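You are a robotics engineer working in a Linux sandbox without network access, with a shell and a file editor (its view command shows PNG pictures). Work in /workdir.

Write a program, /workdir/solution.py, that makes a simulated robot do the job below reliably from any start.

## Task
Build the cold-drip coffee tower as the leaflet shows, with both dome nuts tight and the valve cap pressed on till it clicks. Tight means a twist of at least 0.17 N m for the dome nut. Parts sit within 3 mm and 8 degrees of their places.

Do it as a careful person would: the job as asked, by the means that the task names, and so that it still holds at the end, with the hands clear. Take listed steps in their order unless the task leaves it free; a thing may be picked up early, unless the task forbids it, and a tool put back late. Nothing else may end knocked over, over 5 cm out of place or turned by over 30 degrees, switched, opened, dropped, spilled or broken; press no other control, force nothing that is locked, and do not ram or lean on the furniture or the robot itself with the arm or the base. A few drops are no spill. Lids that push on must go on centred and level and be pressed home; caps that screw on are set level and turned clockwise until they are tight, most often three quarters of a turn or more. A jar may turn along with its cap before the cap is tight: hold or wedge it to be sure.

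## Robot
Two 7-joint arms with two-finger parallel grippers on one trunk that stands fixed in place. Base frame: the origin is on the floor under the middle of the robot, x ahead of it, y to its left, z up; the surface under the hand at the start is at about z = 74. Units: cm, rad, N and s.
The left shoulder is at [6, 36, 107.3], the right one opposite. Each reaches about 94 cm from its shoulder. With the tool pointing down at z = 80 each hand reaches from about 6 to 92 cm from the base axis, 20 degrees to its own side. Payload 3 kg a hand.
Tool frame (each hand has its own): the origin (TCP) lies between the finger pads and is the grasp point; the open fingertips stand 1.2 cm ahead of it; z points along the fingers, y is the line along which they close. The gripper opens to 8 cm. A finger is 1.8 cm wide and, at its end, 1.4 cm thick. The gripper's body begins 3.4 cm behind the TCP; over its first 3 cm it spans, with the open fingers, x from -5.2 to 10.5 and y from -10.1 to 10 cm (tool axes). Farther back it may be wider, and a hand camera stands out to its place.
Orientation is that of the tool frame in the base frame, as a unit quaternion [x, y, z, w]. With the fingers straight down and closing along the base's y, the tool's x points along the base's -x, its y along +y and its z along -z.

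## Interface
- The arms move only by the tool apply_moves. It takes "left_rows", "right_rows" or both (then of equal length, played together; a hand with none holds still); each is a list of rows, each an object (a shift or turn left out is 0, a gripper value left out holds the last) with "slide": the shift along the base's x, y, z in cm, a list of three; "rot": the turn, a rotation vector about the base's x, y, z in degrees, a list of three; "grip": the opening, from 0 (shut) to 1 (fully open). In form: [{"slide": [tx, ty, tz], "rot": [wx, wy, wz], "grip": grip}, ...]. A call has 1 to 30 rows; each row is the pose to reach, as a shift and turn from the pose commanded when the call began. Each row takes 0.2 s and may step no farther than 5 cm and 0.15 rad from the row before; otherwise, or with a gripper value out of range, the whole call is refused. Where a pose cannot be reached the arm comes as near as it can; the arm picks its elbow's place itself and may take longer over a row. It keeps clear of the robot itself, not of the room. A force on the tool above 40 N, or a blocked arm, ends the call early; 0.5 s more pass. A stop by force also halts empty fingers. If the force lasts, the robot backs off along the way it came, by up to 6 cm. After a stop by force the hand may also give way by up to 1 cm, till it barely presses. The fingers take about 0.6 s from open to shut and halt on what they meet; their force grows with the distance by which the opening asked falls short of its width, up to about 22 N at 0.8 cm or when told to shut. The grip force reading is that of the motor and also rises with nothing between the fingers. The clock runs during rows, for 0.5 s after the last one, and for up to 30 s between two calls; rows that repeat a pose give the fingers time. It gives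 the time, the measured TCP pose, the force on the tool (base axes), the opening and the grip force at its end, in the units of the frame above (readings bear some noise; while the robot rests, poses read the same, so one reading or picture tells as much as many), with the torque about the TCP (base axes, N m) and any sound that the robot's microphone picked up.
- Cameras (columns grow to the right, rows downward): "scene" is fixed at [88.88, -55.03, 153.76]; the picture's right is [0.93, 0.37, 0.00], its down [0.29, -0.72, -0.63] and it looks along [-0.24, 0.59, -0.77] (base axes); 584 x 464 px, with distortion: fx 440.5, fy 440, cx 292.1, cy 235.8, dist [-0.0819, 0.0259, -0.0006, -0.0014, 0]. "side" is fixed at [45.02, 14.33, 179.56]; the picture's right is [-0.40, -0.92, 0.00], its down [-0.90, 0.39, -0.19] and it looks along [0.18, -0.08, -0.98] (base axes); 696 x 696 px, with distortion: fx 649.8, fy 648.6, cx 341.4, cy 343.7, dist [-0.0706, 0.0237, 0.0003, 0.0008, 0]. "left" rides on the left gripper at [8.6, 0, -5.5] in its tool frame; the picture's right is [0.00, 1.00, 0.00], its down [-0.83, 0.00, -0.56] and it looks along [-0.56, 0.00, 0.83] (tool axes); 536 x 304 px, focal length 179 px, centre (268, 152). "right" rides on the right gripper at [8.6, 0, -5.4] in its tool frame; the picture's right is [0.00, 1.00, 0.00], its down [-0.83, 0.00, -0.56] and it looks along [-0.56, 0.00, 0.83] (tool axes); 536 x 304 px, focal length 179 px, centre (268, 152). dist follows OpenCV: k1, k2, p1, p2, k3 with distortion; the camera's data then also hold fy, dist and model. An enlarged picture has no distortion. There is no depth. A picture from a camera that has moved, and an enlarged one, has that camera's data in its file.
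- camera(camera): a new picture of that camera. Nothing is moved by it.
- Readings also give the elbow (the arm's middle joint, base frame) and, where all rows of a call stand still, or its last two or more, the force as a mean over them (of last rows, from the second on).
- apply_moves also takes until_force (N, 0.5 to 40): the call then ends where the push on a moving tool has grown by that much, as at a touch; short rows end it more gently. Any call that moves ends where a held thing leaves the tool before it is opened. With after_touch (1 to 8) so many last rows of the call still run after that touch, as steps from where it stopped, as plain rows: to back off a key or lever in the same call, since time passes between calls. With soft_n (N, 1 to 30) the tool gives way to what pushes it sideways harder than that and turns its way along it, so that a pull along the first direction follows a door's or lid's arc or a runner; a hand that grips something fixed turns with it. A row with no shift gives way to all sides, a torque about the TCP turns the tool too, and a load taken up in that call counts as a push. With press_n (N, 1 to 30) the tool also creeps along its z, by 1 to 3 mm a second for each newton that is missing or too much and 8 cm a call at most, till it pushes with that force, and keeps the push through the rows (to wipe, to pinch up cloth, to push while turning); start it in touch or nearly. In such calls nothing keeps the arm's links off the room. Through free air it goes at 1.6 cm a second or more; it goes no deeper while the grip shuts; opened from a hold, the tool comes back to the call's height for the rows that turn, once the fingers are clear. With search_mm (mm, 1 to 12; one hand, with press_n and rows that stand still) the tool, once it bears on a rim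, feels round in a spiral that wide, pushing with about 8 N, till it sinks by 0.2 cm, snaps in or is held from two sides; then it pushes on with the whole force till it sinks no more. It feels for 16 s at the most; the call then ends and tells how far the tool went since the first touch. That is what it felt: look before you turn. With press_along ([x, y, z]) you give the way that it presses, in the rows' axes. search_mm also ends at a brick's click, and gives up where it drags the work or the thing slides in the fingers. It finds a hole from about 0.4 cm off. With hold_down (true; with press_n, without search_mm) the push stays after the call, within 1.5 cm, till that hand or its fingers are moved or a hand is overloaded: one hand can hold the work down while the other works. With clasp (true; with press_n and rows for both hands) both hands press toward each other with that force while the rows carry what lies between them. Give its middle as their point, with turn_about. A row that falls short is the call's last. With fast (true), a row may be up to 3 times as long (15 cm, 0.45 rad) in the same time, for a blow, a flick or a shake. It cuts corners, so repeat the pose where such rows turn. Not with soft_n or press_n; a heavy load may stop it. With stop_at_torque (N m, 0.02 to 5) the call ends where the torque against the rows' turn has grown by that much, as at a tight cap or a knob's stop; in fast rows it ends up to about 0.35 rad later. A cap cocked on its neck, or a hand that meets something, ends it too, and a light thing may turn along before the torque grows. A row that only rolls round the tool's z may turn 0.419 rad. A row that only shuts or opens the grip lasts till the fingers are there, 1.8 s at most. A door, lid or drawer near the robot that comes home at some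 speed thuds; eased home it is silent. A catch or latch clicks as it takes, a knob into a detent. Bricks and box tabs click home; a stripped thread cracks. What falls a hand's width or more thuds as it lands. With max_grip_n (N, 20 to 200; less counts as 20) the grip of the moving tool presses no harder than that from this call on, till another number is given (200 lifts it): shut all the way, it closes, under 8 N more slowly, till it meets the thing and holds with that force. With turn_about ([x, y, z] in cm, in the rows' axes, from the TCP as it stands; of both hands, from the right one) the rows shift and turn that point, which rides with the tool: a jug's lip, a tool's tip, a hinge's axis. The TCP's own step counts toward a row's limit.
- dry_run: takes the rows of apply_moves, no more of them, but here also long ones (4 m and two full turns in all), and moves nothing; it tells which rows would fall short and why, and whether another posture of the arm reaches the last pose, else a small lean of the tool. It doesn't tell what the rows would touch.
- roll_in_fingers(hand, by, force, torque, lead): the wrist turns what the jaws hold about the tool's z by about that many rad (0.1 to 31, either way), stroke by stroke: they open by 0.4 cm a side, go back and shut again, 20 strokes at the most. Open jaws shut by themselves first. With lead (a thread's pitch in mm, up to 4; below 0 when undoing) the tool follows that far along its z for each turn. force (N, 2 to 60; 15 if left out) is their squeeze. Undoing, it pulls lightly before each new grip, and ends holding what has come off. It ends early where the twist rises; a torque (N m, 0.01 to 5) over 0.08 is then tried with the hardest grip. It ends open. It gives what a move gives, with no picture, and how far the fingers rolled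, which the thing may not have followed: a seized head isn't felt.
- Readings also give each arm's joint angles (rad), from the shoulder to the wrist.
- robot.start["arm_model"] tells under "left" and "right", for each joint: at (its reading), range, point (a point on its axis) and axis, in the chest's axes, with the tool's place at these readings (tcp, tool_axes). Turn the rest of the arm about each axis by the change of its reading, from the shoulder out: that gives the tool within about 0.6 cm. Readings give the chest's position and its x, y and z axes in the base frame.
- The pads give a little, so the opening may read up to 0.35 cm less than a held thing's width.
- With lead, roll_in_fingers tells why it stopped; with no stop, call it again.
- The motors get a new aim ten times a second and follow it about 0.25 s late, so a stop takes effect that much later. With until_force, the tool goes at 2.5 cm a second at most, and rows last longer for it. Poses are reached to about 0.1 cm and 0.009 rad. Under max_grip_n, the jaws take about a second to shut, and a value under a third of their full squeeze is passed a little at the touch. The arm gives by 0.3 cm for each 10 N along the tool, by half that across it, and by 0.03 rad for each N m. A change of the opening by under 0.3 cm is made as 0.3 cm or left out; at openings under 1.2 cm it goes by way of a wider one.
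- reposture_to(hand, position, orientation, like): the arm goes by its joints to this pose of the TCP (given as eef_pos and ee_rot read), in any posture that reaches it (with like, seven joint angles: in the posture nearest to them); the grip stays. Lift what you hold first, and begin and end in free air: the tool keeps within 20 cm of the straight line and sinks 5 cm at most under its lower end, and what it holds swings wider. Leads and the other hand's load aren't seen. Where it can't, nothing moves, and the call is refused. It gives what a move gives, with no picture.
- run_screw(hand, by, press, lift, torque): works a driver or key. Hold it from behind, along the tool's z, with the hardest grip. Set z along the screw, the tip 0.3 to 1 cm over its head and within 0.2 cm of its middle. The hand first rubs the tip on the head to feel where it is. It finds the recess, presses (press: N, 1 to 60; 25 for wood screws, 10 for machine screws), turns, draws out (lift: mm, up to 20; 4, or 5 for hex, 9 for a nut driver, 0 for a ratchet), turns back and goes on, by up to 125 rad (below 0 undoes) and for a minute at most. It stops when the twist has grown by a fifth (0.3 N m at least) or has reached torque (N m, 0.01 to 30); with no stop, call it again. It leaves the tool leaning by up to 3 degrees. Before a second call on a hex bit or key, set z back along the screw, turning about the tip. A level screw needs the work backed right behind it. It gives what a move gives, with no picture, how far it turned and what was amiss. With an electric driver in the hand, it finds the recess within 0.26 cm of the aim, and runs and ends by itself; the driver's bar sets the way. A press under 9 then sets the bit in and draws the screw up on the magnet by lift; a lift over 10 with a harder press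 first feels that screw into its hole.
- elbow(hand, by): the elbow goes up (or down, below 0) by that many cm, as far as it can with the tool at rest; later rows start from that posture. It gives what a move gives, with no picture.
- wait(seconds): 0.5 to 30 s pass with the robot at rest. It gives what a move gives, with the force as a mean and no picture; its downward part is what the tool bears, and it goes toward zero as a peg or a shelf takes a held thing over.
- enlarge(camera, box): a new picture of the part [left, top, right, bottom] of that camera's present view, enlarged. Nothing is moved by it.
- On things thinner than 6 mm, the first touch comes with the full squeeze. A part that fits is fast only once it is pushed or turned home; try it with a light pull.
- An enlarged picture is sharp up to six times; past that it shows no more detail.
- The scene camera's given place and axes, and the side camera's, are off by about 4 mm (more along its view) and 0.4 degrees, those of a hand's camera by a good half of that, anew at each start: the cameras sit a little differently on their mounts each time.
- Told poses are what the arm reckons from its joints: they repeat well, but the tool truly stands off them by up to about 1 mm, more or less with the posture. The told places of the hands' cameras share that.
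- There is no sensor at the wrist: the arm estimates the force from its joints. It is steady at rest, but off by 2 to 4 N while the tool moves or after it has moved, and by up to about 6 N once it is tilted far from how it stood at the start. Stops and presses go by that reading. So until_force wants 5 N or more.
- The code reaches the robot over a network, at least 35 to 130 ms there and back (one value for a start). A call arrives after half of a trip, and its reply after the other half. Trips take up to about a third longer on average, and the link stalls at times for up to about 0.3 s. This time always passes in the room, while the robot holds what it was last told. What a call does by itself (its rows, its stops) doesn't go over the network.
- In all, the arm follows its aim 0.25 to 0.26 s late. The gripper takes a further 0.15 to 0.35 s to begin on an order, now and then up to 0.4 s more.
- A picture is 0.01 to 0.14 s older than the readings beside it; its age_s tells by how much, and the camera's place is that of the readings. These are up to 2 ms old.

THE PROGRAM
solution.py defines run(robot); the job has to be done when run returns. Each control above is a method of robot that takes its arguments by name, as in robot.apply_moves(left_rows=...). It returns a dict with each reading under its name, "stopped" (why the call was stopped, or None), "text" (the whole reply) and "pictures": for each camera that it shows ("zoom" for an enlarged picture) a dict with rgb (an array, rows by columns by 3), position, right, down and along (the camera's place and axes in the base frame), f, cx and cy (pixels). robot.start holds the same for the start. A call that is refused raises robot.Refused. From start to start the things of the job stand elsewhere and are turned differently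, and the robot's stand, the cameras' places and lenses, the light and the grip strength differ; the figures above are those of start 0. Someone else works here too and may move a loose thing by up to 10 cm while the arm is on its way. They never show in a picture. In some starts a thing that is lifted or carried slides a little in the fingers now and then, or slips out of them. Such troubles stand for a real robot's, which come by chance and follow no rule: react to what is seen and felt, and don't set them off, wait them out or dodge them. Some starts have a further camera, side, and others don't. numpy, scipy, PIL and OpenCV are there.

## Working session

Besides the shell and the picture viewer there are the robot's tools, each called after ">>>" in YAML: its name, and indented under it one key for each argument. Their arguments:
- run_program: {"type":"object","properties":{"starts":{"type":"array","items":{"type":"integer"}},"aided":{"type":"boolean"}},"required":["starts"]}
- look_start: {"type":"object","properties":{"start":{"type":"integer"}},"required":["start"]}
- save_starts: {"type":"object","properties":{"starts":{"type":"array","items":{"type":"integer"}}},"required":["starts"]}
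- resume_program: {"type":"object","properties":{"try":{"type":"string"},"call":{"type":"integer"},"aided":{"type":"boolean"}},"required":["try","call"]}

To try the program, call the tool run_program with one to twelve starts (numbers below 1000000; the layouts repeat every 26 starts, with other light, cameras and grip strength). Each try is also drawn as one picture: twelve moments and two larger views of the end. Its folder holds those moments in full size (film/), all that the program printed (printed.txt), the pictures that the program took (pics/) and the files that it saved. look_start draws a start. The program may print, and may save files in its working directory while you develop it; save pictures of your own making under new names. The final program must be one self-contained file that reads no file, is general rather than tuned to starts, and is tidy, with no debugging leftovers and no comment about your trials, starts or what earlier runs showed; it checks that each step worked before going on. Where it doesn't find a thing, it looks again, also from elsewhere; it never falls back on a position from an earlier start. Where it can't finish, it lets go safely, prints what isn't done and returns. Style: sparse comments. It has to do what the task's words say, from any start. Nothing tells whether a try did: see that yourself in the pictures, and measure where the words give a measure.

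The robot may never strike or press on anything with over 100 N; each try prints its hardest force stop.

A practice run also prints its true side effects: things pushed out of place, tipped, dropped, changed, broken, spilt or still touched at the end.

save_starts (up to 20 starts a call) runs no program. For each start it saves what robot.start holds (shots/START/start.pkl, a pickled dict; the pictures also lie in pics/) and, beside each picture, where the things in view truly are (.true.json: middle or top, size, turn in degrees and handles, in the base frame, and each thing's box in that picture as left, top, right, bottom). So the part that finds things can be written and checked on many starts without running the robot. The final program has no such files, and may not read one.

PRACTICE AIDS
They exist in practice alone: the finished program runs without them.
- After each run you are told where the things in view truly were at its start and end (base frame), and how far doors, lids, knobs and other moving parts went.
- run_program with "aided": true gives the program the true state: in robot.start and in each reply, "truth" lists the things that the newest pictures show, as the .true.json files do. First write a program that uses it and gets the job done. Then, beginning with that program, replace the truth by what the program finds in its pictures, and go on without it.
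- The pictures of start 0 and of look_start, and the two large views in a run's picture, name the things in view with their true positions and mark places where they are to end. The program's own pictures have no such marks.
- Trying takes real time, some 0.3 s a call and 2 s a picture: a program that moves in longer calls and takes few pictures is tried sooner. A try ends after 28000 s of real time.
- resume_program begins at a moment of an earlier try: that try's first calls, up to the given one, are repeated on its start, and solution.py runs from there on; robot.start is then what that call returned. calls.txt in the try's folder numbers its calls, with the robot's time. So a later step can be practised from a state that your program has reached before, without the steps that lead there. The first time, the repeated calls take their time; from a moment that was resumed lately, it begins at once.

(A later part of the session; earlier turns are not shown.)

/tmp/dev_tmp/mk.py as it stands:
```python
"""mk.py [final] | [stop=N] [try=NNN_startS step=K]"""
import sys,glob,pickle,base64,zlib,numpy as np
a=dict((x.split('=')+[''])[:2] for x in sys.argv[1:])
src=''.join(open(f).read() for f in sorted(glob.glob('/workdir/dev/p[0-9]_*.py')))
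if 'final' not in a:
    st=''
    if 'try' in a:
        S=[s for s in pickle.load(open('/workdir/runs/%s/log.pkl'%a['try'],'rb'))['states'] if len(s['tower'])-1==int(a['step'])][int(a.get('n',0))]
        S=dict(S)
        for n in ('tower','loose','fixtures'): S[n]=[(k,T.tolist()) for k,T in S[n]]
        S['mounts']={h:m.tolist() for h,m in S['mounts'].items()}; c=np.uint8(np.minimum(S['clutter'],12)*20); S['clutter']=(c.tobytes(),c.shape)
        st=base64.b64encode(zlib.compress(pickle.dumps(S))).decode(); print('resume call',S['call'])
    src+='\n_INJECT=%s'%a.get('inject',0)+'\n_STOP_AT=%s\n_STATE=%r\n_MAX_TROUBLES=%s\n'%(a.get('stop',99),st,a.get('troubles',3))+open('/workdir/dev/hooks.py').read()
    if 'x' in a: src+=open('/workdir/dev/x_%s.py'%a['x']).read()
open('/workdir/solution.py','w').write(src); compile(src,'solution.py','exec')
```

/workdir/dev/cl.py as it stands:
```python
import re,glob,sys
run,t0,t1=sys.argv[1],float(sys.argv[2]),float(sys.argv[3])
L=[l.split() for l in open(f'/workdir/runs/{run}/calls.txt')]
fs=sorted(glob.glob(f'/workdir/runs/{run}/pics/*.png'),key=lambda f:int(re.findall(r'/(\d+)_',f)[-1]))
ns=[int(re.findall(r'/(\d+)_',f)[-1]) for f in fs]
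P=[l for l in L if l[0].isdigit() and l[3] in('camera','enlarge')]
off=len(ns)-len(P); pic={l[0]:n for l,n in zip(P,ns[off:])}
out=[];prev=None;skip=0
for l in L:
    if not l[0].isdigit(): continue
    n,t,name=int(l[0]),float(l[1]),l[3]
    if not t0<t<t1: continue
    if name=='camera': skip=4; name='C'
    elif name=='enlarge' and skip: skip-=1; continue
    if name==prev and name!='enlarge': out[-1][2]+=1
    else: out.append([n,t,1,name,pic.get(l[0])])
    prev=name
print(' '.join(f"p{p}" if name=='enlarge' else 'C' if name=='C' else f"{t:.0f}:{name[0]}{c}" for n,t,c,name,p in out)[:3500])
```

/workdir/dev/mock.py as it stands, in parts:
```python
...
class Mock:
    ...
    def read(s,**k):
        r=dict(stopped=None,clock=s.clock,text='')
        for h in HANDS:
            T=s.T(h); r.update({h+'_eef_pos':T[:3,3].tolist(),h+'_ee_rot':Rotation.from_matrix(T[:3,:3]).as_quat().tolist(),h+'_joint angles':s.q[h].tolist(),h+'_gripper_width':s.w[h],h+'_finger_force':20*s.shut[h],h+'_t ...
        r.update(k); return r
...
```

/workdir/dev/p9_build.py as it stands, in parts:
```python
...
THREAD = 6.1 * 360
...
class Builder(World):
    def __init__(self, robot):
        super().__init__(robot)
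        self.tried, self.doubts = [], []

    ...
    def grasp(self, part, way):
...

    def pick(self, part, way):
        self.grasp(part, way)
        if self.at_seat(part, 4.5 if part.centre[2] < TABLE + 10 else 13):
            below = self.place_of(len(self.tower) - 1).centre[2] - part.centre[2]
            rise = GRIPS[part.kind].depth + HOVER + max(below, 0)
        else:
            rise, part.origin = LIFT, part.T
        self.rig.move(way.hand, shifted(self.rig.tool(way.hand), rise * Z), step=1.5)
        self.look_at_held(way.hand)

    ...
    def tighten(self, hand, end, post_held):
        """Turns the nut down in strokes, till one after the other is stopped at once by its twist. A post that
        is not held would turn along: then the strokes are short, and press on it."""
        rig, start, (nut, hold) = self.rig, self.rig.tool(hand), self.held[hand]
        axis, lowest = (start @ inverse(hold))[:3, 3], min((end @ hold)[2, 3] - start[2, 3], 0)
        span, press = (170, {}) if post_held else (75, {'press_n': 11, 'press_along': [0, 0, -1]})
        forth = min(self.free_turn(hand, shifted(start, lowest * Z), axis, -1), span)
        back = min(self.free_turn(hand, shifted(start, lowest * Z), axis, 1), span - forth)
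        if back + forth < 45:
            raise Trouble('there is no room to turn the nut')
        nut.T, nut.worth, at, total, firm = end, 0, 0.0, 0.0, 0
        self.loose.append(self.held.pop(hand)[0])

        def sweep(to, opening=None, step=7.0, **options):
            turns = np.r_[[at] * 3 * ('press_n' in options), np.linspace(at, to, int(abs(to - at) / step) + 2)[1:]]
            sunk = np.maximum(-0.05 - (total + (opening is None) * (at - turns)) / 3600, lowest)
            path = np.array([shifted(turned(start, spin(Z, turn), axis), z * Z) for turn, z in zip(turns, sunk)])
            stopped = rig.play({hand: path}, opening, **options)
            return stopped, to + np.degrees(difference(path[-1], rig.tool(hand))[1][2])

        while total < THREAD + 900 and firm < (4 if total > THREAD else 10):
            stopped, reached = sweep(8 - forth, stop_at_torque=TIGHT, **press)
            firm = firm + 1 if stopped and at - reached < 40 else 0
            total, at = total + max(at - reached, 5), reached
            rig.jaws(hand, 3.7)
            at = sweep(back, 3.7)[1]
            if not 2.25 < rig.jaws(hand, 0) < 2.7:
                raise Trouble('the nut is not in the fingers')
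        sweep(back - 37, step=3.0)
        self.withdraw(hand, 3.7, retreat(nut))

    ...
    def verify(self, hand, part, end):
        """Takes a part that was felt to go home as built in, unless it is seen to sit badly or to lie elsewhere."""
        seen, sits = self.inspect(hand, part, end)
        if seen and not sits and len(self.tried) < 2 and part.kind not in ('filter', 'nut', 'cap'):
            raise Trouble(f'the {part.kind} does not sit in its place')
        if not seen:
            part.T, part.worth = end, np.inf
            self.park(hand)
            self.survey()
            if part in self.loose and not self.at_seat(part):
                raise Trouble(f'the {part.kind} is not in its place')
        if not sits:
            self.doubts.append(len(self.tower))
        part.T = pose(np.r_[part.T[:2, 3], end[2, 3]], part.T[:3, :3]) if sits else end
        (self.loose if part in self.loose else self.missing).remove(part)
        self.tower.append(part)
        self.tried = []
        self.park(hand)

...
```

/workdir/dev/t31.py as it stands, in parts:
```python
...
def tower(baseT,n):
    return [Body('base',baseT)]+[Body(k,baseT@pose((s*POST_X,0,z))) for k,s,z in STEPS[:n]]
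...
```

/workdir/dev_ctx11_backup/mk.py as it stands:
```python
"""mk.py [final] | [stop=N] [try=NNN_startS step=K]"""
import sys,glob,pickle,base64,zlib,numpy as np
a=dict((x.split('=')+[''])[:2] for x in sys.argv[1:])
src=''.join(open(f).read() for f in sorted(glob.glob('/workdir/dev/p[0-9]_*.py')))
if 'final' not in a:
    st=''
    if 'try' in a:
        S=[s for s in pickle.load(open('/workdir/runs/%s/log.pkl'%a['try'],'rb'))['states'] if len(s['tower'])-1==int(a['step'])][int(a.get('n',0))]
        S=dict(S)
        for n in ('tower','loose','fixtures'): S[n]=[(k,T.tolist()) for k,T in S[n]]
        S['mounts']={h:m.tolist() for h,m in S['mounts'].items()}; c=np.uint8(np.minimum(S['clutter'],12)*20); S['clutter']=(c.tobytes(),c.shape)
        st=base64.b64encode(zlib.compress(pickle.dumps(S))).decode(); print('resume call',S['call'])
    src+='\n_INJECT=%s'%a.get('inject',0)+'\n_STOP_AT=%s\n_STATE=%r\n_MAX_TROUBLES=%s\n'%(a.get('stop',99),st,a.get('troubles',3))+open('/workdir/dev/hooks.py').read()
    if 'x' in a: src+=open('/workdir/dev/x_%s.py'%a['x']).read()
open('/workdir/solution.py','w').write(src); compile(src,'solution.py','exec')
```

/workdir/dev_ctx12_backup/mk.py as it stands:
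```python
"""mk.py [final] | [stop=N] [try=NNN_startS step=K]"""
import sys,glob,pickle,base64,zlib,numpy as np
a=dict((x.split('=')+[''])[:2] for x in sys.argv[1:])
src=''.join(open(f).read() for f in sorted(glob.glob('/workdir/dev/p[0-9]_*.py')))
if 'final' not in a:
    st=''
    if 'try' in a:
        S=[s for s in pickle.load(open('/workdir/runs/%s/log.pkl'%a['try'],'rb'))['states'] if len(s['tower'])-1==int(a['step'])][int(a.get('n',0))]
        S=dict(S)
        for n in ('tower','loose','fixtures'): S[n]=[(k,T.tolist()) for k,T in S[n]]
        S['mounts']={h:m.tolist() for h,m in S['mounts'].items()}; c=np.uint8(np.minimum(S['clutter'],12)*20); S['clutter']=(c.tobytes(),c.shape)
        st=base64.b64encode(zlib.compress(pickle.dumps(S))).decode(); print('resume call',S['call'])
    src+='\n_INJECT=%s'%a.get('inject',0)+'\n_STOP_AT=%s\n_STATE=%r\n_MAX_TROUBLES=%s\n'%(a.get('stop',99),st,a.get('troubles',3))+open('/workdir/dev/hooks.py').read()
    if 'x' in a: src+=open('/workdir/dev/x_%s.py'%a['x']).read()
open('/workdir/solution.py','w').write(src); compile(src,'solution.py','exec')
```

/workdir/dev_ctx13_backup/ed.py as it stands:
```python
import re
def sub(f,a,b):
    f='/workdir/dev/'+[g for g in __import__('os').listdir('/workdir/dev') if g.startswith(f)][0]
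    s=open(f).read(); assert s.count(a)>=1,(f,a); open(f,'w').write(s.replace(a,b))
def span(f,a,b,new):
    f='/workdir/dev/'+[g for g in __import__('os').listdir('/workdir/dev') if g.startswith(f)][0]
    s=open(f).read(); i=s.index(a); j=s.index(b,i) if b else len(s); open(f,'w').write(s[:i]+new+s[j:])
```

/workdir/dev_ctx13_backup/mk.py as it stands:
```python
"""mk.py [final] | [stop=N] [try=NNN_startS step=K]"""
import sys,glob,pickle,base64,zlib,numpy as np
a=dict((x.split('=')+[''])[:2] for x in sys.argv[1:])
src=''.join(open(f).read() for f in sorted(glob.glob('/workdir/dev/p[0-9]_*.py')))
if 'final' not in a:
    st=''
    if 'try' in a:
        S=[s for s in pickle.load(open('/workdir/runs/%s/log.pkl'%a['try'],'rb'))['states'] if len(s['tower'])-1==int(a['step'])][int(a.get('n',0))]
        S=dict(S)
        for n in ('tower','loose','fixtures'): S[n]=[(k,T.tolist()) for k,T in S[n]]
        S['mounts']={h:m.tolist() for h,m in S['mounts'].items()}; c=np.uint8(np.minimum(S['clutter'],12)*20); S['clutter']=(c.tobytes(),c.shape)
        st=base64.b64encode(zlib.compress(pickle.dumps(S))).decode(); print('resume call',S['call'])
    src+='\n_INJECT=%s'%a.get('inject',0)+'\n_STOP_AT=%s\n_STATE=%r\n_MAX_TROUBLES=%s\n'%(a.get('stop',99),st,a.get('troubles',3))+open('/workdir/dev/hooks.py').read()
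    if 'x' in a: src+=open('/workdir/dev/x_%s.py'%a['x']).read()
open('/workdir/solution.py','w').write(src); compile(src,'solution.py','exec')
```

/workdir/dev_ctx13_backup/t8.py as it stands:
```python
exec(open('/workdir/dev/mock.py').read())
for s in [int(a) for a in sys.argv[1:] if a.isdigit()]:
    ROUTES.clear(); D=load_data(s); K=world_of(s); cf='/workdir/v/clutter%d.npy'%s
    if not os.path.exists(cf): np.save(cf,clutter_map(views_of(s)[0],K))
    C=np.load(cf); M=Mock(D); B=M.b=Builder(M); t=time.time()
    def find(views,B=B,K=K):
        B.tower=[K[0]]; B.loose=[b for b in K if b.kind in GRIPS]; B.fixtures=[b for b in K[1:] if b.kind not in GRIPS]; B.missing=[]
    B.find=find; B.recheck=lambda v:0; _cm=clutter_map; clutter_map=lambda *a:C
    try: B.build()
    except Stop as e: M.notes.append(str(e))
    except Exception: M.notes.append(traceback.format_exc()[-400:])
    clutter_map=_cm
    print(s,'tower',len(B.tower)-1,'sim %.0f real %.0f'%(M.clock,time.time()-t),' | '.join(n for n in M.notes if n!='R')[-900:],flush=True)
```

```bash
cd /workdir && grep -E "STEP 1[12]|pick nut|free turn|stroke" runs/037_start132/printed.txt | cut -c1-150 | sed -n 1,62p; echo; grep -E "pick nut|free turn" runs/03[3-7]_start*/printed.txt | grep -E "pick nut" | sed 's/runs.//; s/.printed.txt//' | cut -c1-140 | head -50
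```

```text
[586 735s] STEP 11 nut real 801
[595 755s]   pick nut [ 53.32 -12.97  74.86] tilt 0 right cost 3.7 lean 0/0 hold [0.   0.   1.78] to [ 74.62  -2.56 100.12]
[621 787s]     free turn -1 80 grip 19.8
[621 787s]     free turn 1 170 grip 19.8
[622 790s]     stroke False 71 of 72 z 102.52 w 2.45 F [2.7, -1.4, 1.6] Tz -0.06 helper F [0.8, -0.1, 0.5] Tz -0.42
[626 805s]     stroke True 129 of 162 z 102.47 w 2.45 F [3.4, 0.8, 1.6] Tz -0.01 helper F [-0.5, -1.1, -0.6] Tz -0.26
[630 817s]     stroke False 162 of 162 z 102.38 w 2.39 F [3.2, -0.2, 0.4] Tz -0.07 helper F [0.0, -0.9, -1.0] Tz -0.23
[634 830s]     stroke False 162 of 162 z 102.33 w 2.45 F [2.4, 0.5, 1.1] Tz 0.02 helper F [-0.4, -1.6, -1.4] Tz -0.14
[638 846s]     stroke False 161 of 161 z 102.25 w 2.43 F [2.0, 0.9, 0.7] Tz -0.1 helper F [0.4, -0.3, -0.7] Tz -0.33
[642 860s]     stroke False 162 of 162 z 102.20 w 2.39 F [3.1, -0.5, 1.2] Tz 0.04 helper F [-1.1, -0.8, -0.5] Tz -0.17
[646 874s]     stroke False 161 of 161 z 102.28 w 2.47 F [3.5, 0.3, 3.9] Tz 0.03 helper F [0.0, -1.4, -0.6] Tz -0.19
[650 887s]     stroke False 162 of 162 z 102.21 w 2.41 F [2.4, 0.5, 1.8] Tz -0.03 helper F [-0.7, -1.3, -1.1] Tz -0.09
[654 900s]     stroke False 162 of 162 z 102.09 w 2.45 F [2.7, -0.1, 1.1] Tz -0.1 helper F [-0.5, 0.2, -1.4] Tz -0.21
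[658 914s]     stroke False 162 of 161 z 102.10 w 2.45 F [2.4, -1.7, 2.0] Tz -0.14 helper F [-0.4, 1.4, -1.7] Tz -0.22
[662 930s]     stroke False 161 of 162 z 102.02 w 2.39 F [4.0, -0.1, 1.4] Tz -0.06 helper F [-1.2, 0.3, -2.1] Tz -0.1
[666 945s]     stroke False 162 of 162 z 102.03 w 2.47 F [0.2, 0.2, 0.1] Tz 0.05 helper F [0.9, 1.3, -1.8] Tz -0.39
[670 956s]     stroke True 49 of 162 z 101.98 w 2.39 F [2.4, 1.7, 1.8] Tz 0.01 helper F [-0.6, 0.0, -2.5] Tz -0.33
[674 966s]     stroke False 161 of 162 z 101.92 w 2.45 F [2.5, -0.3, 0.9] Tz -0.01 helper F [-0.7, 0.1, -1.3] Tz -0.15
[678 979s]     stroke True 140 of 161 z 101.86 w 2.39 F [3.1, 0.9, -0.1] Tz -0.09 helper F [-0.6, -0.9, -1.9] Tz -0.1
[682 988s]     stroke True 23 of 161 z 101.91 w 2.39 F [2.3, 0.5, 0.7] Tz 0.17 helper F [0.5, -0.8, -1.5] Tz -0.25
[686 994s]     stroke True 29 of 161 z 101.91 w 2.43 F [3.4, 1.3, 2.9] Tz 0.01 helper F [0.9, -0.4, -1.5] Tz -0.33
[690 999s]     stroke True 1 of 161 z 101.85 w 2.45 F [2.9, 0.5, 1.2] Tz 0.06 helper F [0.9, -1.2, -1.9] Tz -0.23
[694 1006s]     stroke True 59 of 161 z 101.87 w 2.41 F [3.7, 1.3, 1.8] Tz 0.06 helper F [-0.3, -0.2, -2.1] Tz -0.16
[698 1012s]     stroke True 1 of 161 z 101.87 w 2.43 F [3.4, 1.0, 1.3] Tz 0.0 helper F [-0.7, -0.4, -1.7] Tz -0.27
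[702 1016s]     stroke True 0 of 162 z 101.88 w 2.41 F [2.7, -0.6, 2.1] Tz 0.1 helper F [-0.4, -0.3, -2.0] Tz -0.34
[706 1020s]     stroke True 1 of 162 z 101.86 w 2.41 F [3.5, -0.2, 1.3] Tz -0.06 helper F [0.0, -1.5, -0.8] Tz -0.38
[710 1024s]     stroke True 2 of 162 z 101.86 w 2.43 F [4.1, -0.1, 1.2] Tz 0.12 helper F [-0.6, -2.0, -0.9] Tz -0.23
[714 1031s]     stroke False 36 of 37 z 101.84 w 2.45 F [3.1, 1.3, 1.4] Tz 0.29 helper F [0.4, -1.5, -0.6] Tz -0.42
[724 1044s] STEP 12 nut real 1438
[731 1056s]   pick nut [ 40.87 -38.18  74.86] tilt 0 right cost 5.0 lean 0/0 hold [0.   0.   1.78] to [ 61.14  -4.35 100.12]
[753 1082s]     free turn -1 170 grip 20.3
[753 1082s]     free turn 1 70 grip 20.3
[754 1088s]     stroke False 161 of 162 z 102.47 w 2.39 F [0.4, -0.9, 1.5] Tz -0.02 helper F [2.6, -0.9, -1.4] Tz -0.19
[758 1102s]     stroke False 162 of 162 z 102.42 w 2.47 F [0.0, -0.6, 4.9] Tz -0.07 helper F [2.4, 0.2, -1.7] Tz -0.36
[762 1116s]     stroke False 162 of 162 z 102.39 w 2.39 F [0.9, 0.5, 4.0] Tz -0.06 helper F [1.4, -0.6, -1.6] Tz -0.21
[766 1132s]     stroke False 162 of 162 z 102.19 w 2.45 F [-1.3, 0.8, 0.9] Tz 0.03 helper F [3.7, 0.1, -0.6] Tz -0.4
[770 1149s]     stroke True 162 of 162 z 102.18 w 2.43 F [2.3, 1.5, 0.9] Tz 0.15 helper F [1.0, -1.9, -2.0] Tz -0.28
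[774 1163s]     stroke False 161 of 161 z 102.18 w 2.39 F [0.3, -1.3, 1.2] Tz 0.0 helper F [3.1, 0.6, -0.9] Tz -0.29
[778 1176s]     stroke False 162 of 162 z 102.13 w 2.47 F [0.9, -0.8, 1.4] Tz 0.06 helper F [1.5, -0.3, -0.7] Tz -0.27
[782 1190s]     stroke False 161 of 161 z 102.11 w 2.41 F [1.3, 0.9, 0.5] Tz 0.05 helper F [0.4, -1.2, -1.7] Tz -0.26
[786 1206s]     stroke False 161 of 161 z 102.03 w 2.41 F [3.1, 0.8, 1.5] Tz -0.06 helper F [0.4, -0.1, -1.5] Tz -0.19
[790 1219s]     stroke False 162 of 162 z 101.99 w 2.47 F [1.2, 2.4, 1.3] Tz -0.04 helper F [0.7, -1.0, -1.2] Tz -0.31
[794 1232s]     stroke False 162 of 161 z 101.94 w 2.39 F [1.8, 1.3, 2.2] Tz -0.01 helper F [0.9, -1.1, -1.4] Tz -0.19
[798 1246s]     stroke False 162 of 162 z 101.98 w 2.45 F [2.1, -0.7, 4.3] Tz -0.06 helper F [0.9, -1.7, -1.7] Tz -0.18
[802 1260s]     stroke False 161 of 161 z 101.94 w 2.41 F [0.8, 0.3, 3.4] Tz -0.07 helper F [2.1, -1.6, -1.8] Tz -0.32
[806 1271s]     stroke True 71 of 162 z 101.78 w 2.39 F [3.1, 0.4, 0.6] Tz -0.2 helper F [-0.4, -1.3, -1.8] Tz -0.32
[810 1284s]     stroke False 161 of 161 z 101.82 w 2.45 F [2.3, 0.9, 1.1] Tz -0.04 helper F [-0.2, -1.5, -1.3] Tz -0.23
[814 1293s]     stroke True 20 of 162 z 101.82 w 2.39 F [3.4, -0.5, 0.0] Tz 0.05 helper F [-0.2, -1.1, -1.2] Tz -0.26
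[818 1299s]     stroke True 21 of 161 z 101.81 w 2.39 F [2.8, 1.0, 0.2] Tz 0.1 helper F [-0.4, -0.9, -1.1] Tz -0.38
[822 1305s]     stroke True 22 of 162 z 101.81 w 2.39 F [3.9, 1.7, 0.6] Tz -0.04 helper F [0.3, -0.9, -1.8] Tz -0.14
[826 1316s]     stroke False 162 of 161 z 101.83 w 2.47 F [2.7, 1.0, 1.4] Tz 0.08 helper F [0.6, -0.2, -1.3] Tz -0.5
[830 1332s]     stroke False 162 of 162 z 101.81 w 2.45 F [2.0, 0.4, 0.3] Tz 0.04 helper F [1.7, -0.8, -1.5] Tz -0.6
[834 1343s]     stroke True 57 of 161 z 101.83 w 2.41 F [3.3, 0.3, 0.6] Tz 0.03 helper F [1.0, -0.2, -1.5] Tz -0.45
[838 1354s]     stroke True 117 of 161 z 101.82 w 2.41 F [2.8, 0.3, 0.7] Tz 0.01 helper F [0.0, -0.5, -2.2] Tz -0.42
[842 1363s]     stroke True 27 of 161 z 101.83 w 2.41 F [2.8, 0.3, 0.2] Tz -0.01 helper F [0.4, -0.1, -1.5] Tz -0.41
[846 1375s]     stroke False 161 of 161 z 101.81 w 2.47 F [1.7, 1.1, 1.2] Tz 0.13 helper F [-1.6, -0.9, -1.0] Tz -0.09
[850 1386s]     stroke False 37 of 37 z 101.85 w 2.47 F [2.7, -0.3, 0.7] Tz 0.06 helper F [-0.3, -0.2, 0.1] Tz -0.34

033_start0:[81 107s]   pick nut [45.68  6.32 74.86] tilt 0 left cost 1.8 lean 0/0 hold [0.   0.   1.62] to [45.68  6.32 73.96]
033_start0:[857 1129s]   pick nut [49.96 -0.95 74.86] tilt 0 right cost 6.3 lean 10/10 hold [0.   0.   1.78] to [ 76.79   1.82 100.12]
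033_start0:[987 1399s]   pick nut [ 48.36 -27.58  74.86] tilt 0 left cost 3.3 lean 0/0 hold [0.   0.   1.78] to [ 64.13  -3.13 100.12]
033_start13:[88 124s]   pick nut [ 47.65 -48.    74.86] tilt 0 right cost 0.8 lean 0/0 hold [0.   0.   1.62] to [ 47.65 -48.    73.96]
033_start13:[1014 1351s]   pick nut [ 47.86 -17.65  74.86] tilt 0 right cost 3.3 lean 0/0 hold [0.   0.   1.78] to [ 60.45  -8.43 100.12]
033_start13:[1118 1596s]   pick nut [ 45.96 -38.96  74.86] tilt 0 right cost 6.6 lean 0/0 hold [0.   0.   1.78] to [ 60.48 -22.02 100.12]
033_start15:[81 124s]   pick nut [ 66.79 -20.19  74.86] tilt 0 right cost 0.8 lean 0/0 hold [0.   0.   1.62] to [ 66.79 -20.19  73.96]
033_start15:[524 785s]   pick nut [58.05  1.99 74.86] tilt 0 left cost 1.6 lean 0/0 hold [0.   0.   1.62] to [61.   21.   73.96]
033_start15:[580 824s]   pick nut [58.2   1.78 74.86] tilt 179 right cost 1.4 lean 0/0 hold [ 0.    0.   -0.06] to [58.2   1.78 75.76]
033_start15:[646 881s]   pick nut [57.98  1.98 74.86] tilt 0 right cost 1.6 lean 0/0 hold [0.   0.   1.62] to [48.   12.   73.96]
033_start15:[708 952s]   pick nut [57.97  1.92 74.86] tilt 179 right cost 1.4 lean 0/0 hold [ 0.    0.   -0.06] to [57.97  1.92 75.76]
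033_start15:[938 1258s]   pick nut [55.92  4.76 74.86] tilt 0 right cost 1.6 lean 0/0 hold [0.   0.   1.62] to [60.    7.   73.96]
033_start15:[1474 1842s]   pick nut [ 50.08 -18.46  74.86] tilt 0 right cost 3.9 lean 0/0 hold [0.   0.   1.78] to [ 45.4    2.83 100.12]
033_start15:[1595 2120s]   pick nut [60.09  6.93 74.86] tilt 0 left cost 5.5 lean 10/10 hold [0.   0.   1.78] to [ 48.47 -10.47 100.12]
033_start15:[1652 2170s]   pick nut [60.12  6.92 74.86] tilt 0 left cost 4.4 lean 10/10 hold [0.   0.   1.62] to [ 48.47 -10.47 100.12]
033_start15:[1706 2222s]   pick nut [60.17  6.92 74.86] tilt 0 left cost 5.8 lean 20/20 hold [0.   0.   1.78] to [ 48.47 -10.47 100.12]
033_start17:[81 106s]   pick nut [61.49 -0.65 74.86] tilt 0 left cost 0.8 lean 0/0 hold [0.   0.   1.62] to [61.49 -0.65 73.96]
033_start19:[82 108s]   pick nut [ 51.92 -22.82  74.86] tilt 0 left cost 0.8 lean 0/0 hold [0.   0.   1.62] to [ 51.92 -22.82  73.96]
033_start19:[825 1066s]   pick nut [61.81  6.95 74.86] tilt 0 right cost 5.8 lean 10/10 hold [0.   0.   1.78] to [ 74.12   3.4  100.12]
033_start19:[884 1107s]   pick nut [61.89  7.38 74.86] tilt 179 right cost 1.4 lean 0/0 hold [ 0.    0.   -0.06] to [61.89  7.38 75.76]
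033_start19:[931 1188s]   pick nut [55.9   0.09 74.86] tilt 0 right cost 5.6 lean 9/10 hold [0.   0.   1.78] to [ 74.12   3.4  100.12]
033_start19:[1100 1497s]   pick nut [ 51.1  -35.2   74.86] tilt 0 right cost 6.4 lean 0/0 hold [0.   0.   1.78] to [ 73.57 -10.19 100.12]
033_start8:[82 114s]   pick nut [ 67.64 -40.26  74.86] tilt 0 right cost 0.8 lean 0/0 hold [0.   0.   1.62] to [ 67.64 -40.26  73.96]
033_start8:[1138 1551s]   pick nut [ 53.92 -12.26  74.86] tilt 0 right cost 3.3 lean 0/0 hold [0.   0.   1.78] to [ 68.38  -8.91 100.12]
033_start8:[1201 1602s]   pick nut [ 54.09 -12.14  74.86] tilt 179 left cost 1.4 lean 0/0 hold [ 0.    0.   -0.06] to [ 54.09 -12.14  75.76]
033_start8:[1243 1698s]   pick nut [60.97 14.05 74.86] tilt 0 right cost 3.3 lean 0/0 hold [0.   0.   1.78] to [ 68.38  -8.91 100.12]
033_start8:[1375 2001s]   pick nut [58.7  -7.23 74.86] tilt 0 right cost 9.2 lean 10/10 hold [0.   0.   1.78] to [ 81.83 -11.55 100.12]
034_start105:[556 933s]   pick nut [55.34 -6.19 74.86] tilt 0 right cost 6.4 lean 20/19 hold [0.   0.   1.78] to [ 76.75   3.21 100.12]
034_start105:[721 1281s]   pick nut [ 50.24 -27.82  74.86] tilt 0 right cost 6.6 lean 0/0 hold [0.   0.   1.78] to [ 77.97 -10.39 100.12]
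034_start106:[706 1003s]   pick nut [ 40.75 -38.44  74.86] tilt 0 right cost 6.4 lean 10/10 hold [0.   0.   1.78] to [ 66.   -26.    73.96]
034_start107:[949 1369s]   pick nut [ 52.78 -15.94  74.86] tilt 0 right cost 4.1 lean 10/10 hold [0.   0.   1.78] to [ 56.7    3.88 100.12]
034_start107:[1057 1615s]   pick nut [ 59.35 -17.27  74.86] tilt 0 right cost 7.4 lean 10/10 hold [0.   0.   1.78] to [ 56.59  -9.71 100.12]
034_start107:[1128 1664s]   pick nut [ 66.57 -20.65  74.86] tilt 0 right cost 6.4 lean 0/0 hold [0.   0.   1.78] to [ 56.59  -9.71 100.12]
034_start108:[604 857s]   pick nut [ 44.47 -20.66  74.86] tilt 0 right cost 4.0 lean 0/0 hold [0.   0.   1.78] to [ 63.53   5.26 100.12]
034_start108:[783 1216s]   pick nut [ 45.02 -38.09  74.86] tilt 0 left cost 6.4 lean 20/20 hold [0.   0.   1.78] to [ 63.53  -8.39 100.12]
034_start108:[835 1308s]   pick nut [ 63.19  -7.75 102.04] tilt 0 left cost 3.3 lean 0/0 hold [0.   0.   1.62] to [ 63.53  -8.39 100.12]
034_start109:[534 808s]   pick nut [55.31 -6.76 74.86] tilt 0 right cost 4.1 lean 0/0 hold [0.   0.   1.62] to [ 64.74   6.08 100.12]
034_start109:[711 1194s]   pick nut [ 39.34 -37.4   74.86] tilt 0 left cost 4.7 lean 10/10 hold [0.   0.   1.78] to [ 64.18  -7.52 100.12]
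034_start110:[726 1089s]   pick nut [46.95 -1.31 74.86] tilt 0 left cost 6.8 lean 10/10 hold [0.   0.   1.78] to [ 77.02   3.1  100.12]
034_start110:[864 1406s]   pick nut [ 48.3  -35.57  74.86] tilt 0 left cost 6.3 lean 20/19 hold [0.   0.   1.78] to [ 69.69  -8.36 100.12]
034_start110:[1172 1817s]   pick nut [39.9  56.66 78.74] tilt 90 left cost 7.0 lean 70/20 hold [0.   0.   1.62] to [ 49.   -25.    73.96]
034_start110:[1229 1885s]   pick nut [41.77 62.45 75.21] tilt 90 left cost 8.9 lean 0/48 hold [-0.8   0.    1.14] to [ 53.4  -15.    74.78]
034_start110:[1337 1992s]   pick nut [40.38 58.34 75.21] tilt 89 left cost 9.3 lean 30/18 hold [-0.69  0.    0.94] to [50.57  7.43 74.78]
034_start111:[619 996s]   pick nut [ 51.39 -38.67  74.86] tilt 0 right cost 4.2 lean 0/0 hold [0.   0.   1.78] to [ 72.52   2.27 100.12]
034_start111:[736 1275s]   pick nut [60.6  -0.06 74.86] tilt 0 right cost 6.3 lean 0/0 hold [0.   0.   1.78] to [ 72.99 -11.34 100.12]
034_start113:[629 950s]   pick nut [45.42 -9.51 74.86] tilt 0 right cost 3.3 lean 0/0 hold [0.   0.   1.78] to [ 62.94   8.26 100.12]
034_start113:[736 1204s]   pick nut [ 58.05 -13.18  74.86] tilt 0 left cost 4.1 lean 0/0 hold [0.   0.   1.78] to [ 61.88  -4.72 100.12]
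035_start105:[562 939s]   pick nut [55.34 -6.19 74.86] tilt 0 right cost 6.4 lean 20/19 hold [0.   0.   1.78] to [ 76.75   3.21 100.12]
036_start113:[741 1205s]   pick nut [ 58.05 -13.18  74.86] tilt 0 left cost 4.1 lean 0/0 hold [0.   0.   1.78] to [ 61.88  -4.72 100.12]
037_start132:[595 755s]   pick nut [ 53.32 -12.97  74.86] tilt 0 right cost 3.7 lean 0/0 hold [0.   0.   1.78] to [ 74.62  -2.56 100.12]
```

```bash
cd /workdir && python3 - <<'E'
exec(open('/workdir/dev/ed.py').read())
sub('p9',"self.tried, self.doubts = [], []","self.tried, self.doubts, self.wound = [], [], 0.0")
sub('p9',"""    def pick(self, part, way):
        self.grasp(part, way)
""","""    def pick(self, part, way):
        self.grasp(part, way)
        self.wound = 0.0
""")
sub('p9','''        """Turns the nut down in strokes, till one after the other is stopped at once by its twist. A post that
        is not held would turn along: then the strokes are short, and press on it."""''','''        """Turns the nut down in strokes, till one after the other is stopped at once by its twist, or the fingers
        have slipped on it for turns. A post that is not held would turn along: then the strokes are short, and
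        press on it."""''')
sub('p9',"""        nut.T, nut.worth, at, total, firm = end, 0, 0.0, 0.0, 0
""","""        nut.T, nut.worth, at, firm = end, 0, 0.0, 0
        self.wound = earlier = min(self.wound, THREAD + 450)
""")
sub('p9',"-0.05 - (total + (opening is None) * (at - turns)) / 3600","-0.05 - (self.wound - earlier + (opening is None) * (at - turns)) / 3600")
sub('p9',"while total < THREAD + 900 and firm < (4 if total > THREAD else 10):","while self.wound < THREAD + 900 and firm < (4 if self.wound > THREAD else 10):")
sub('p9',"total, at = total + max(at - reached, 5), reached","self.wound, at = self.wound + max(at - reached, 5), reached")
sub('p9',"""        self.tower.append(part)
        self.tried = []
""","""        self.tower.append(part)
        self.tried, self.wound = [], 0.0
""")
E
grep -n "wound" dev/p9_build.py; python3 dev/cl.py 040_start260 540 790; export OMP_NUM_THREADS=1 OPENBLAS_NUM_THREADS=1; (python3 dev/t8.py 0 4 > v/o1.txt 2>&1 & python3 dev/t8.py 9 15 > v/o2.txt 2>&1; wait); cat v/o1.txt v/o2.txt | cut -c1-200
```

```text
16:        self.tried, self.doubts, self.wound = [], [], 0.0
226:        self.wound = 0.0
418:        self.wound = earlier = min(self.wound, THREAD + 450)
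423:            sunk = np.maximum(-0.05 - (self.wound - earlier + (opening is None) * (at - turns)) / 3600, lowest)
428:        while self.wound < THREAD + 900 and firm < (4 if self.wound > THREAD else 10):
431:            self.wound, at = self.wound + max(at - reached, 5), reached
483:        self.tried, self.wound = [], 0.0
540:a1 p494 p495 542:a4 p501 p502 553:a1 p504 p505 554:a10 p516 568:a7 p524 579:a2 p528 p529 583:a1 p531 p532 584:a10 602:r1 603:a2 C 611:a1 C 614:a1 C 617:a1 C 622:a2 625:r1 627:a1 628:r1 p595 p596 647:a4 p602 p603 p604 655:a9 p614 668:a67
0 tower 17 sim 1063 real 34 nut r c6.2 lean 20/20 | t35 | t110 | nut l c3.2 lean 0/0 | t170 | t25
4 tower 17 sim 1131 real 35 tank l c0.3 lean 0/0 STAGE | nut r c4.0 lean 0/0 | t105 | t45 | nut l c6.2 lean 20/20 | t125 | t105
9 tower 17 sim 1110 real 34 tank l c1.0 lean 10/10 STAGE | nut r c3.3 lean 0/0 | t170 | t140 | nut l c3.3 lean 0/0 | t170 | t30
15 tower 17 sim 1153 real 31 sieve r c1.4 lean 0/0 STAGE | nut r c3.8 lean 0/0 | t170 | t125 | nut r c6.3 lean 0/0 | t110 | t170
```

```bash
cd /workdir && python3 dev/mk.py final && awk 'length>120{print FILENAME": "FNR}' solution.py | head; cp solution.py dev/final_C.py; rm -rf dev_ctx14_backup; mkdir dev_ctx14_backup; cp dev/p[0-9]_*.py dev_ctx14_backup/; diff dev/final_B.py solution.py | wc -l
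```

```text
34
```

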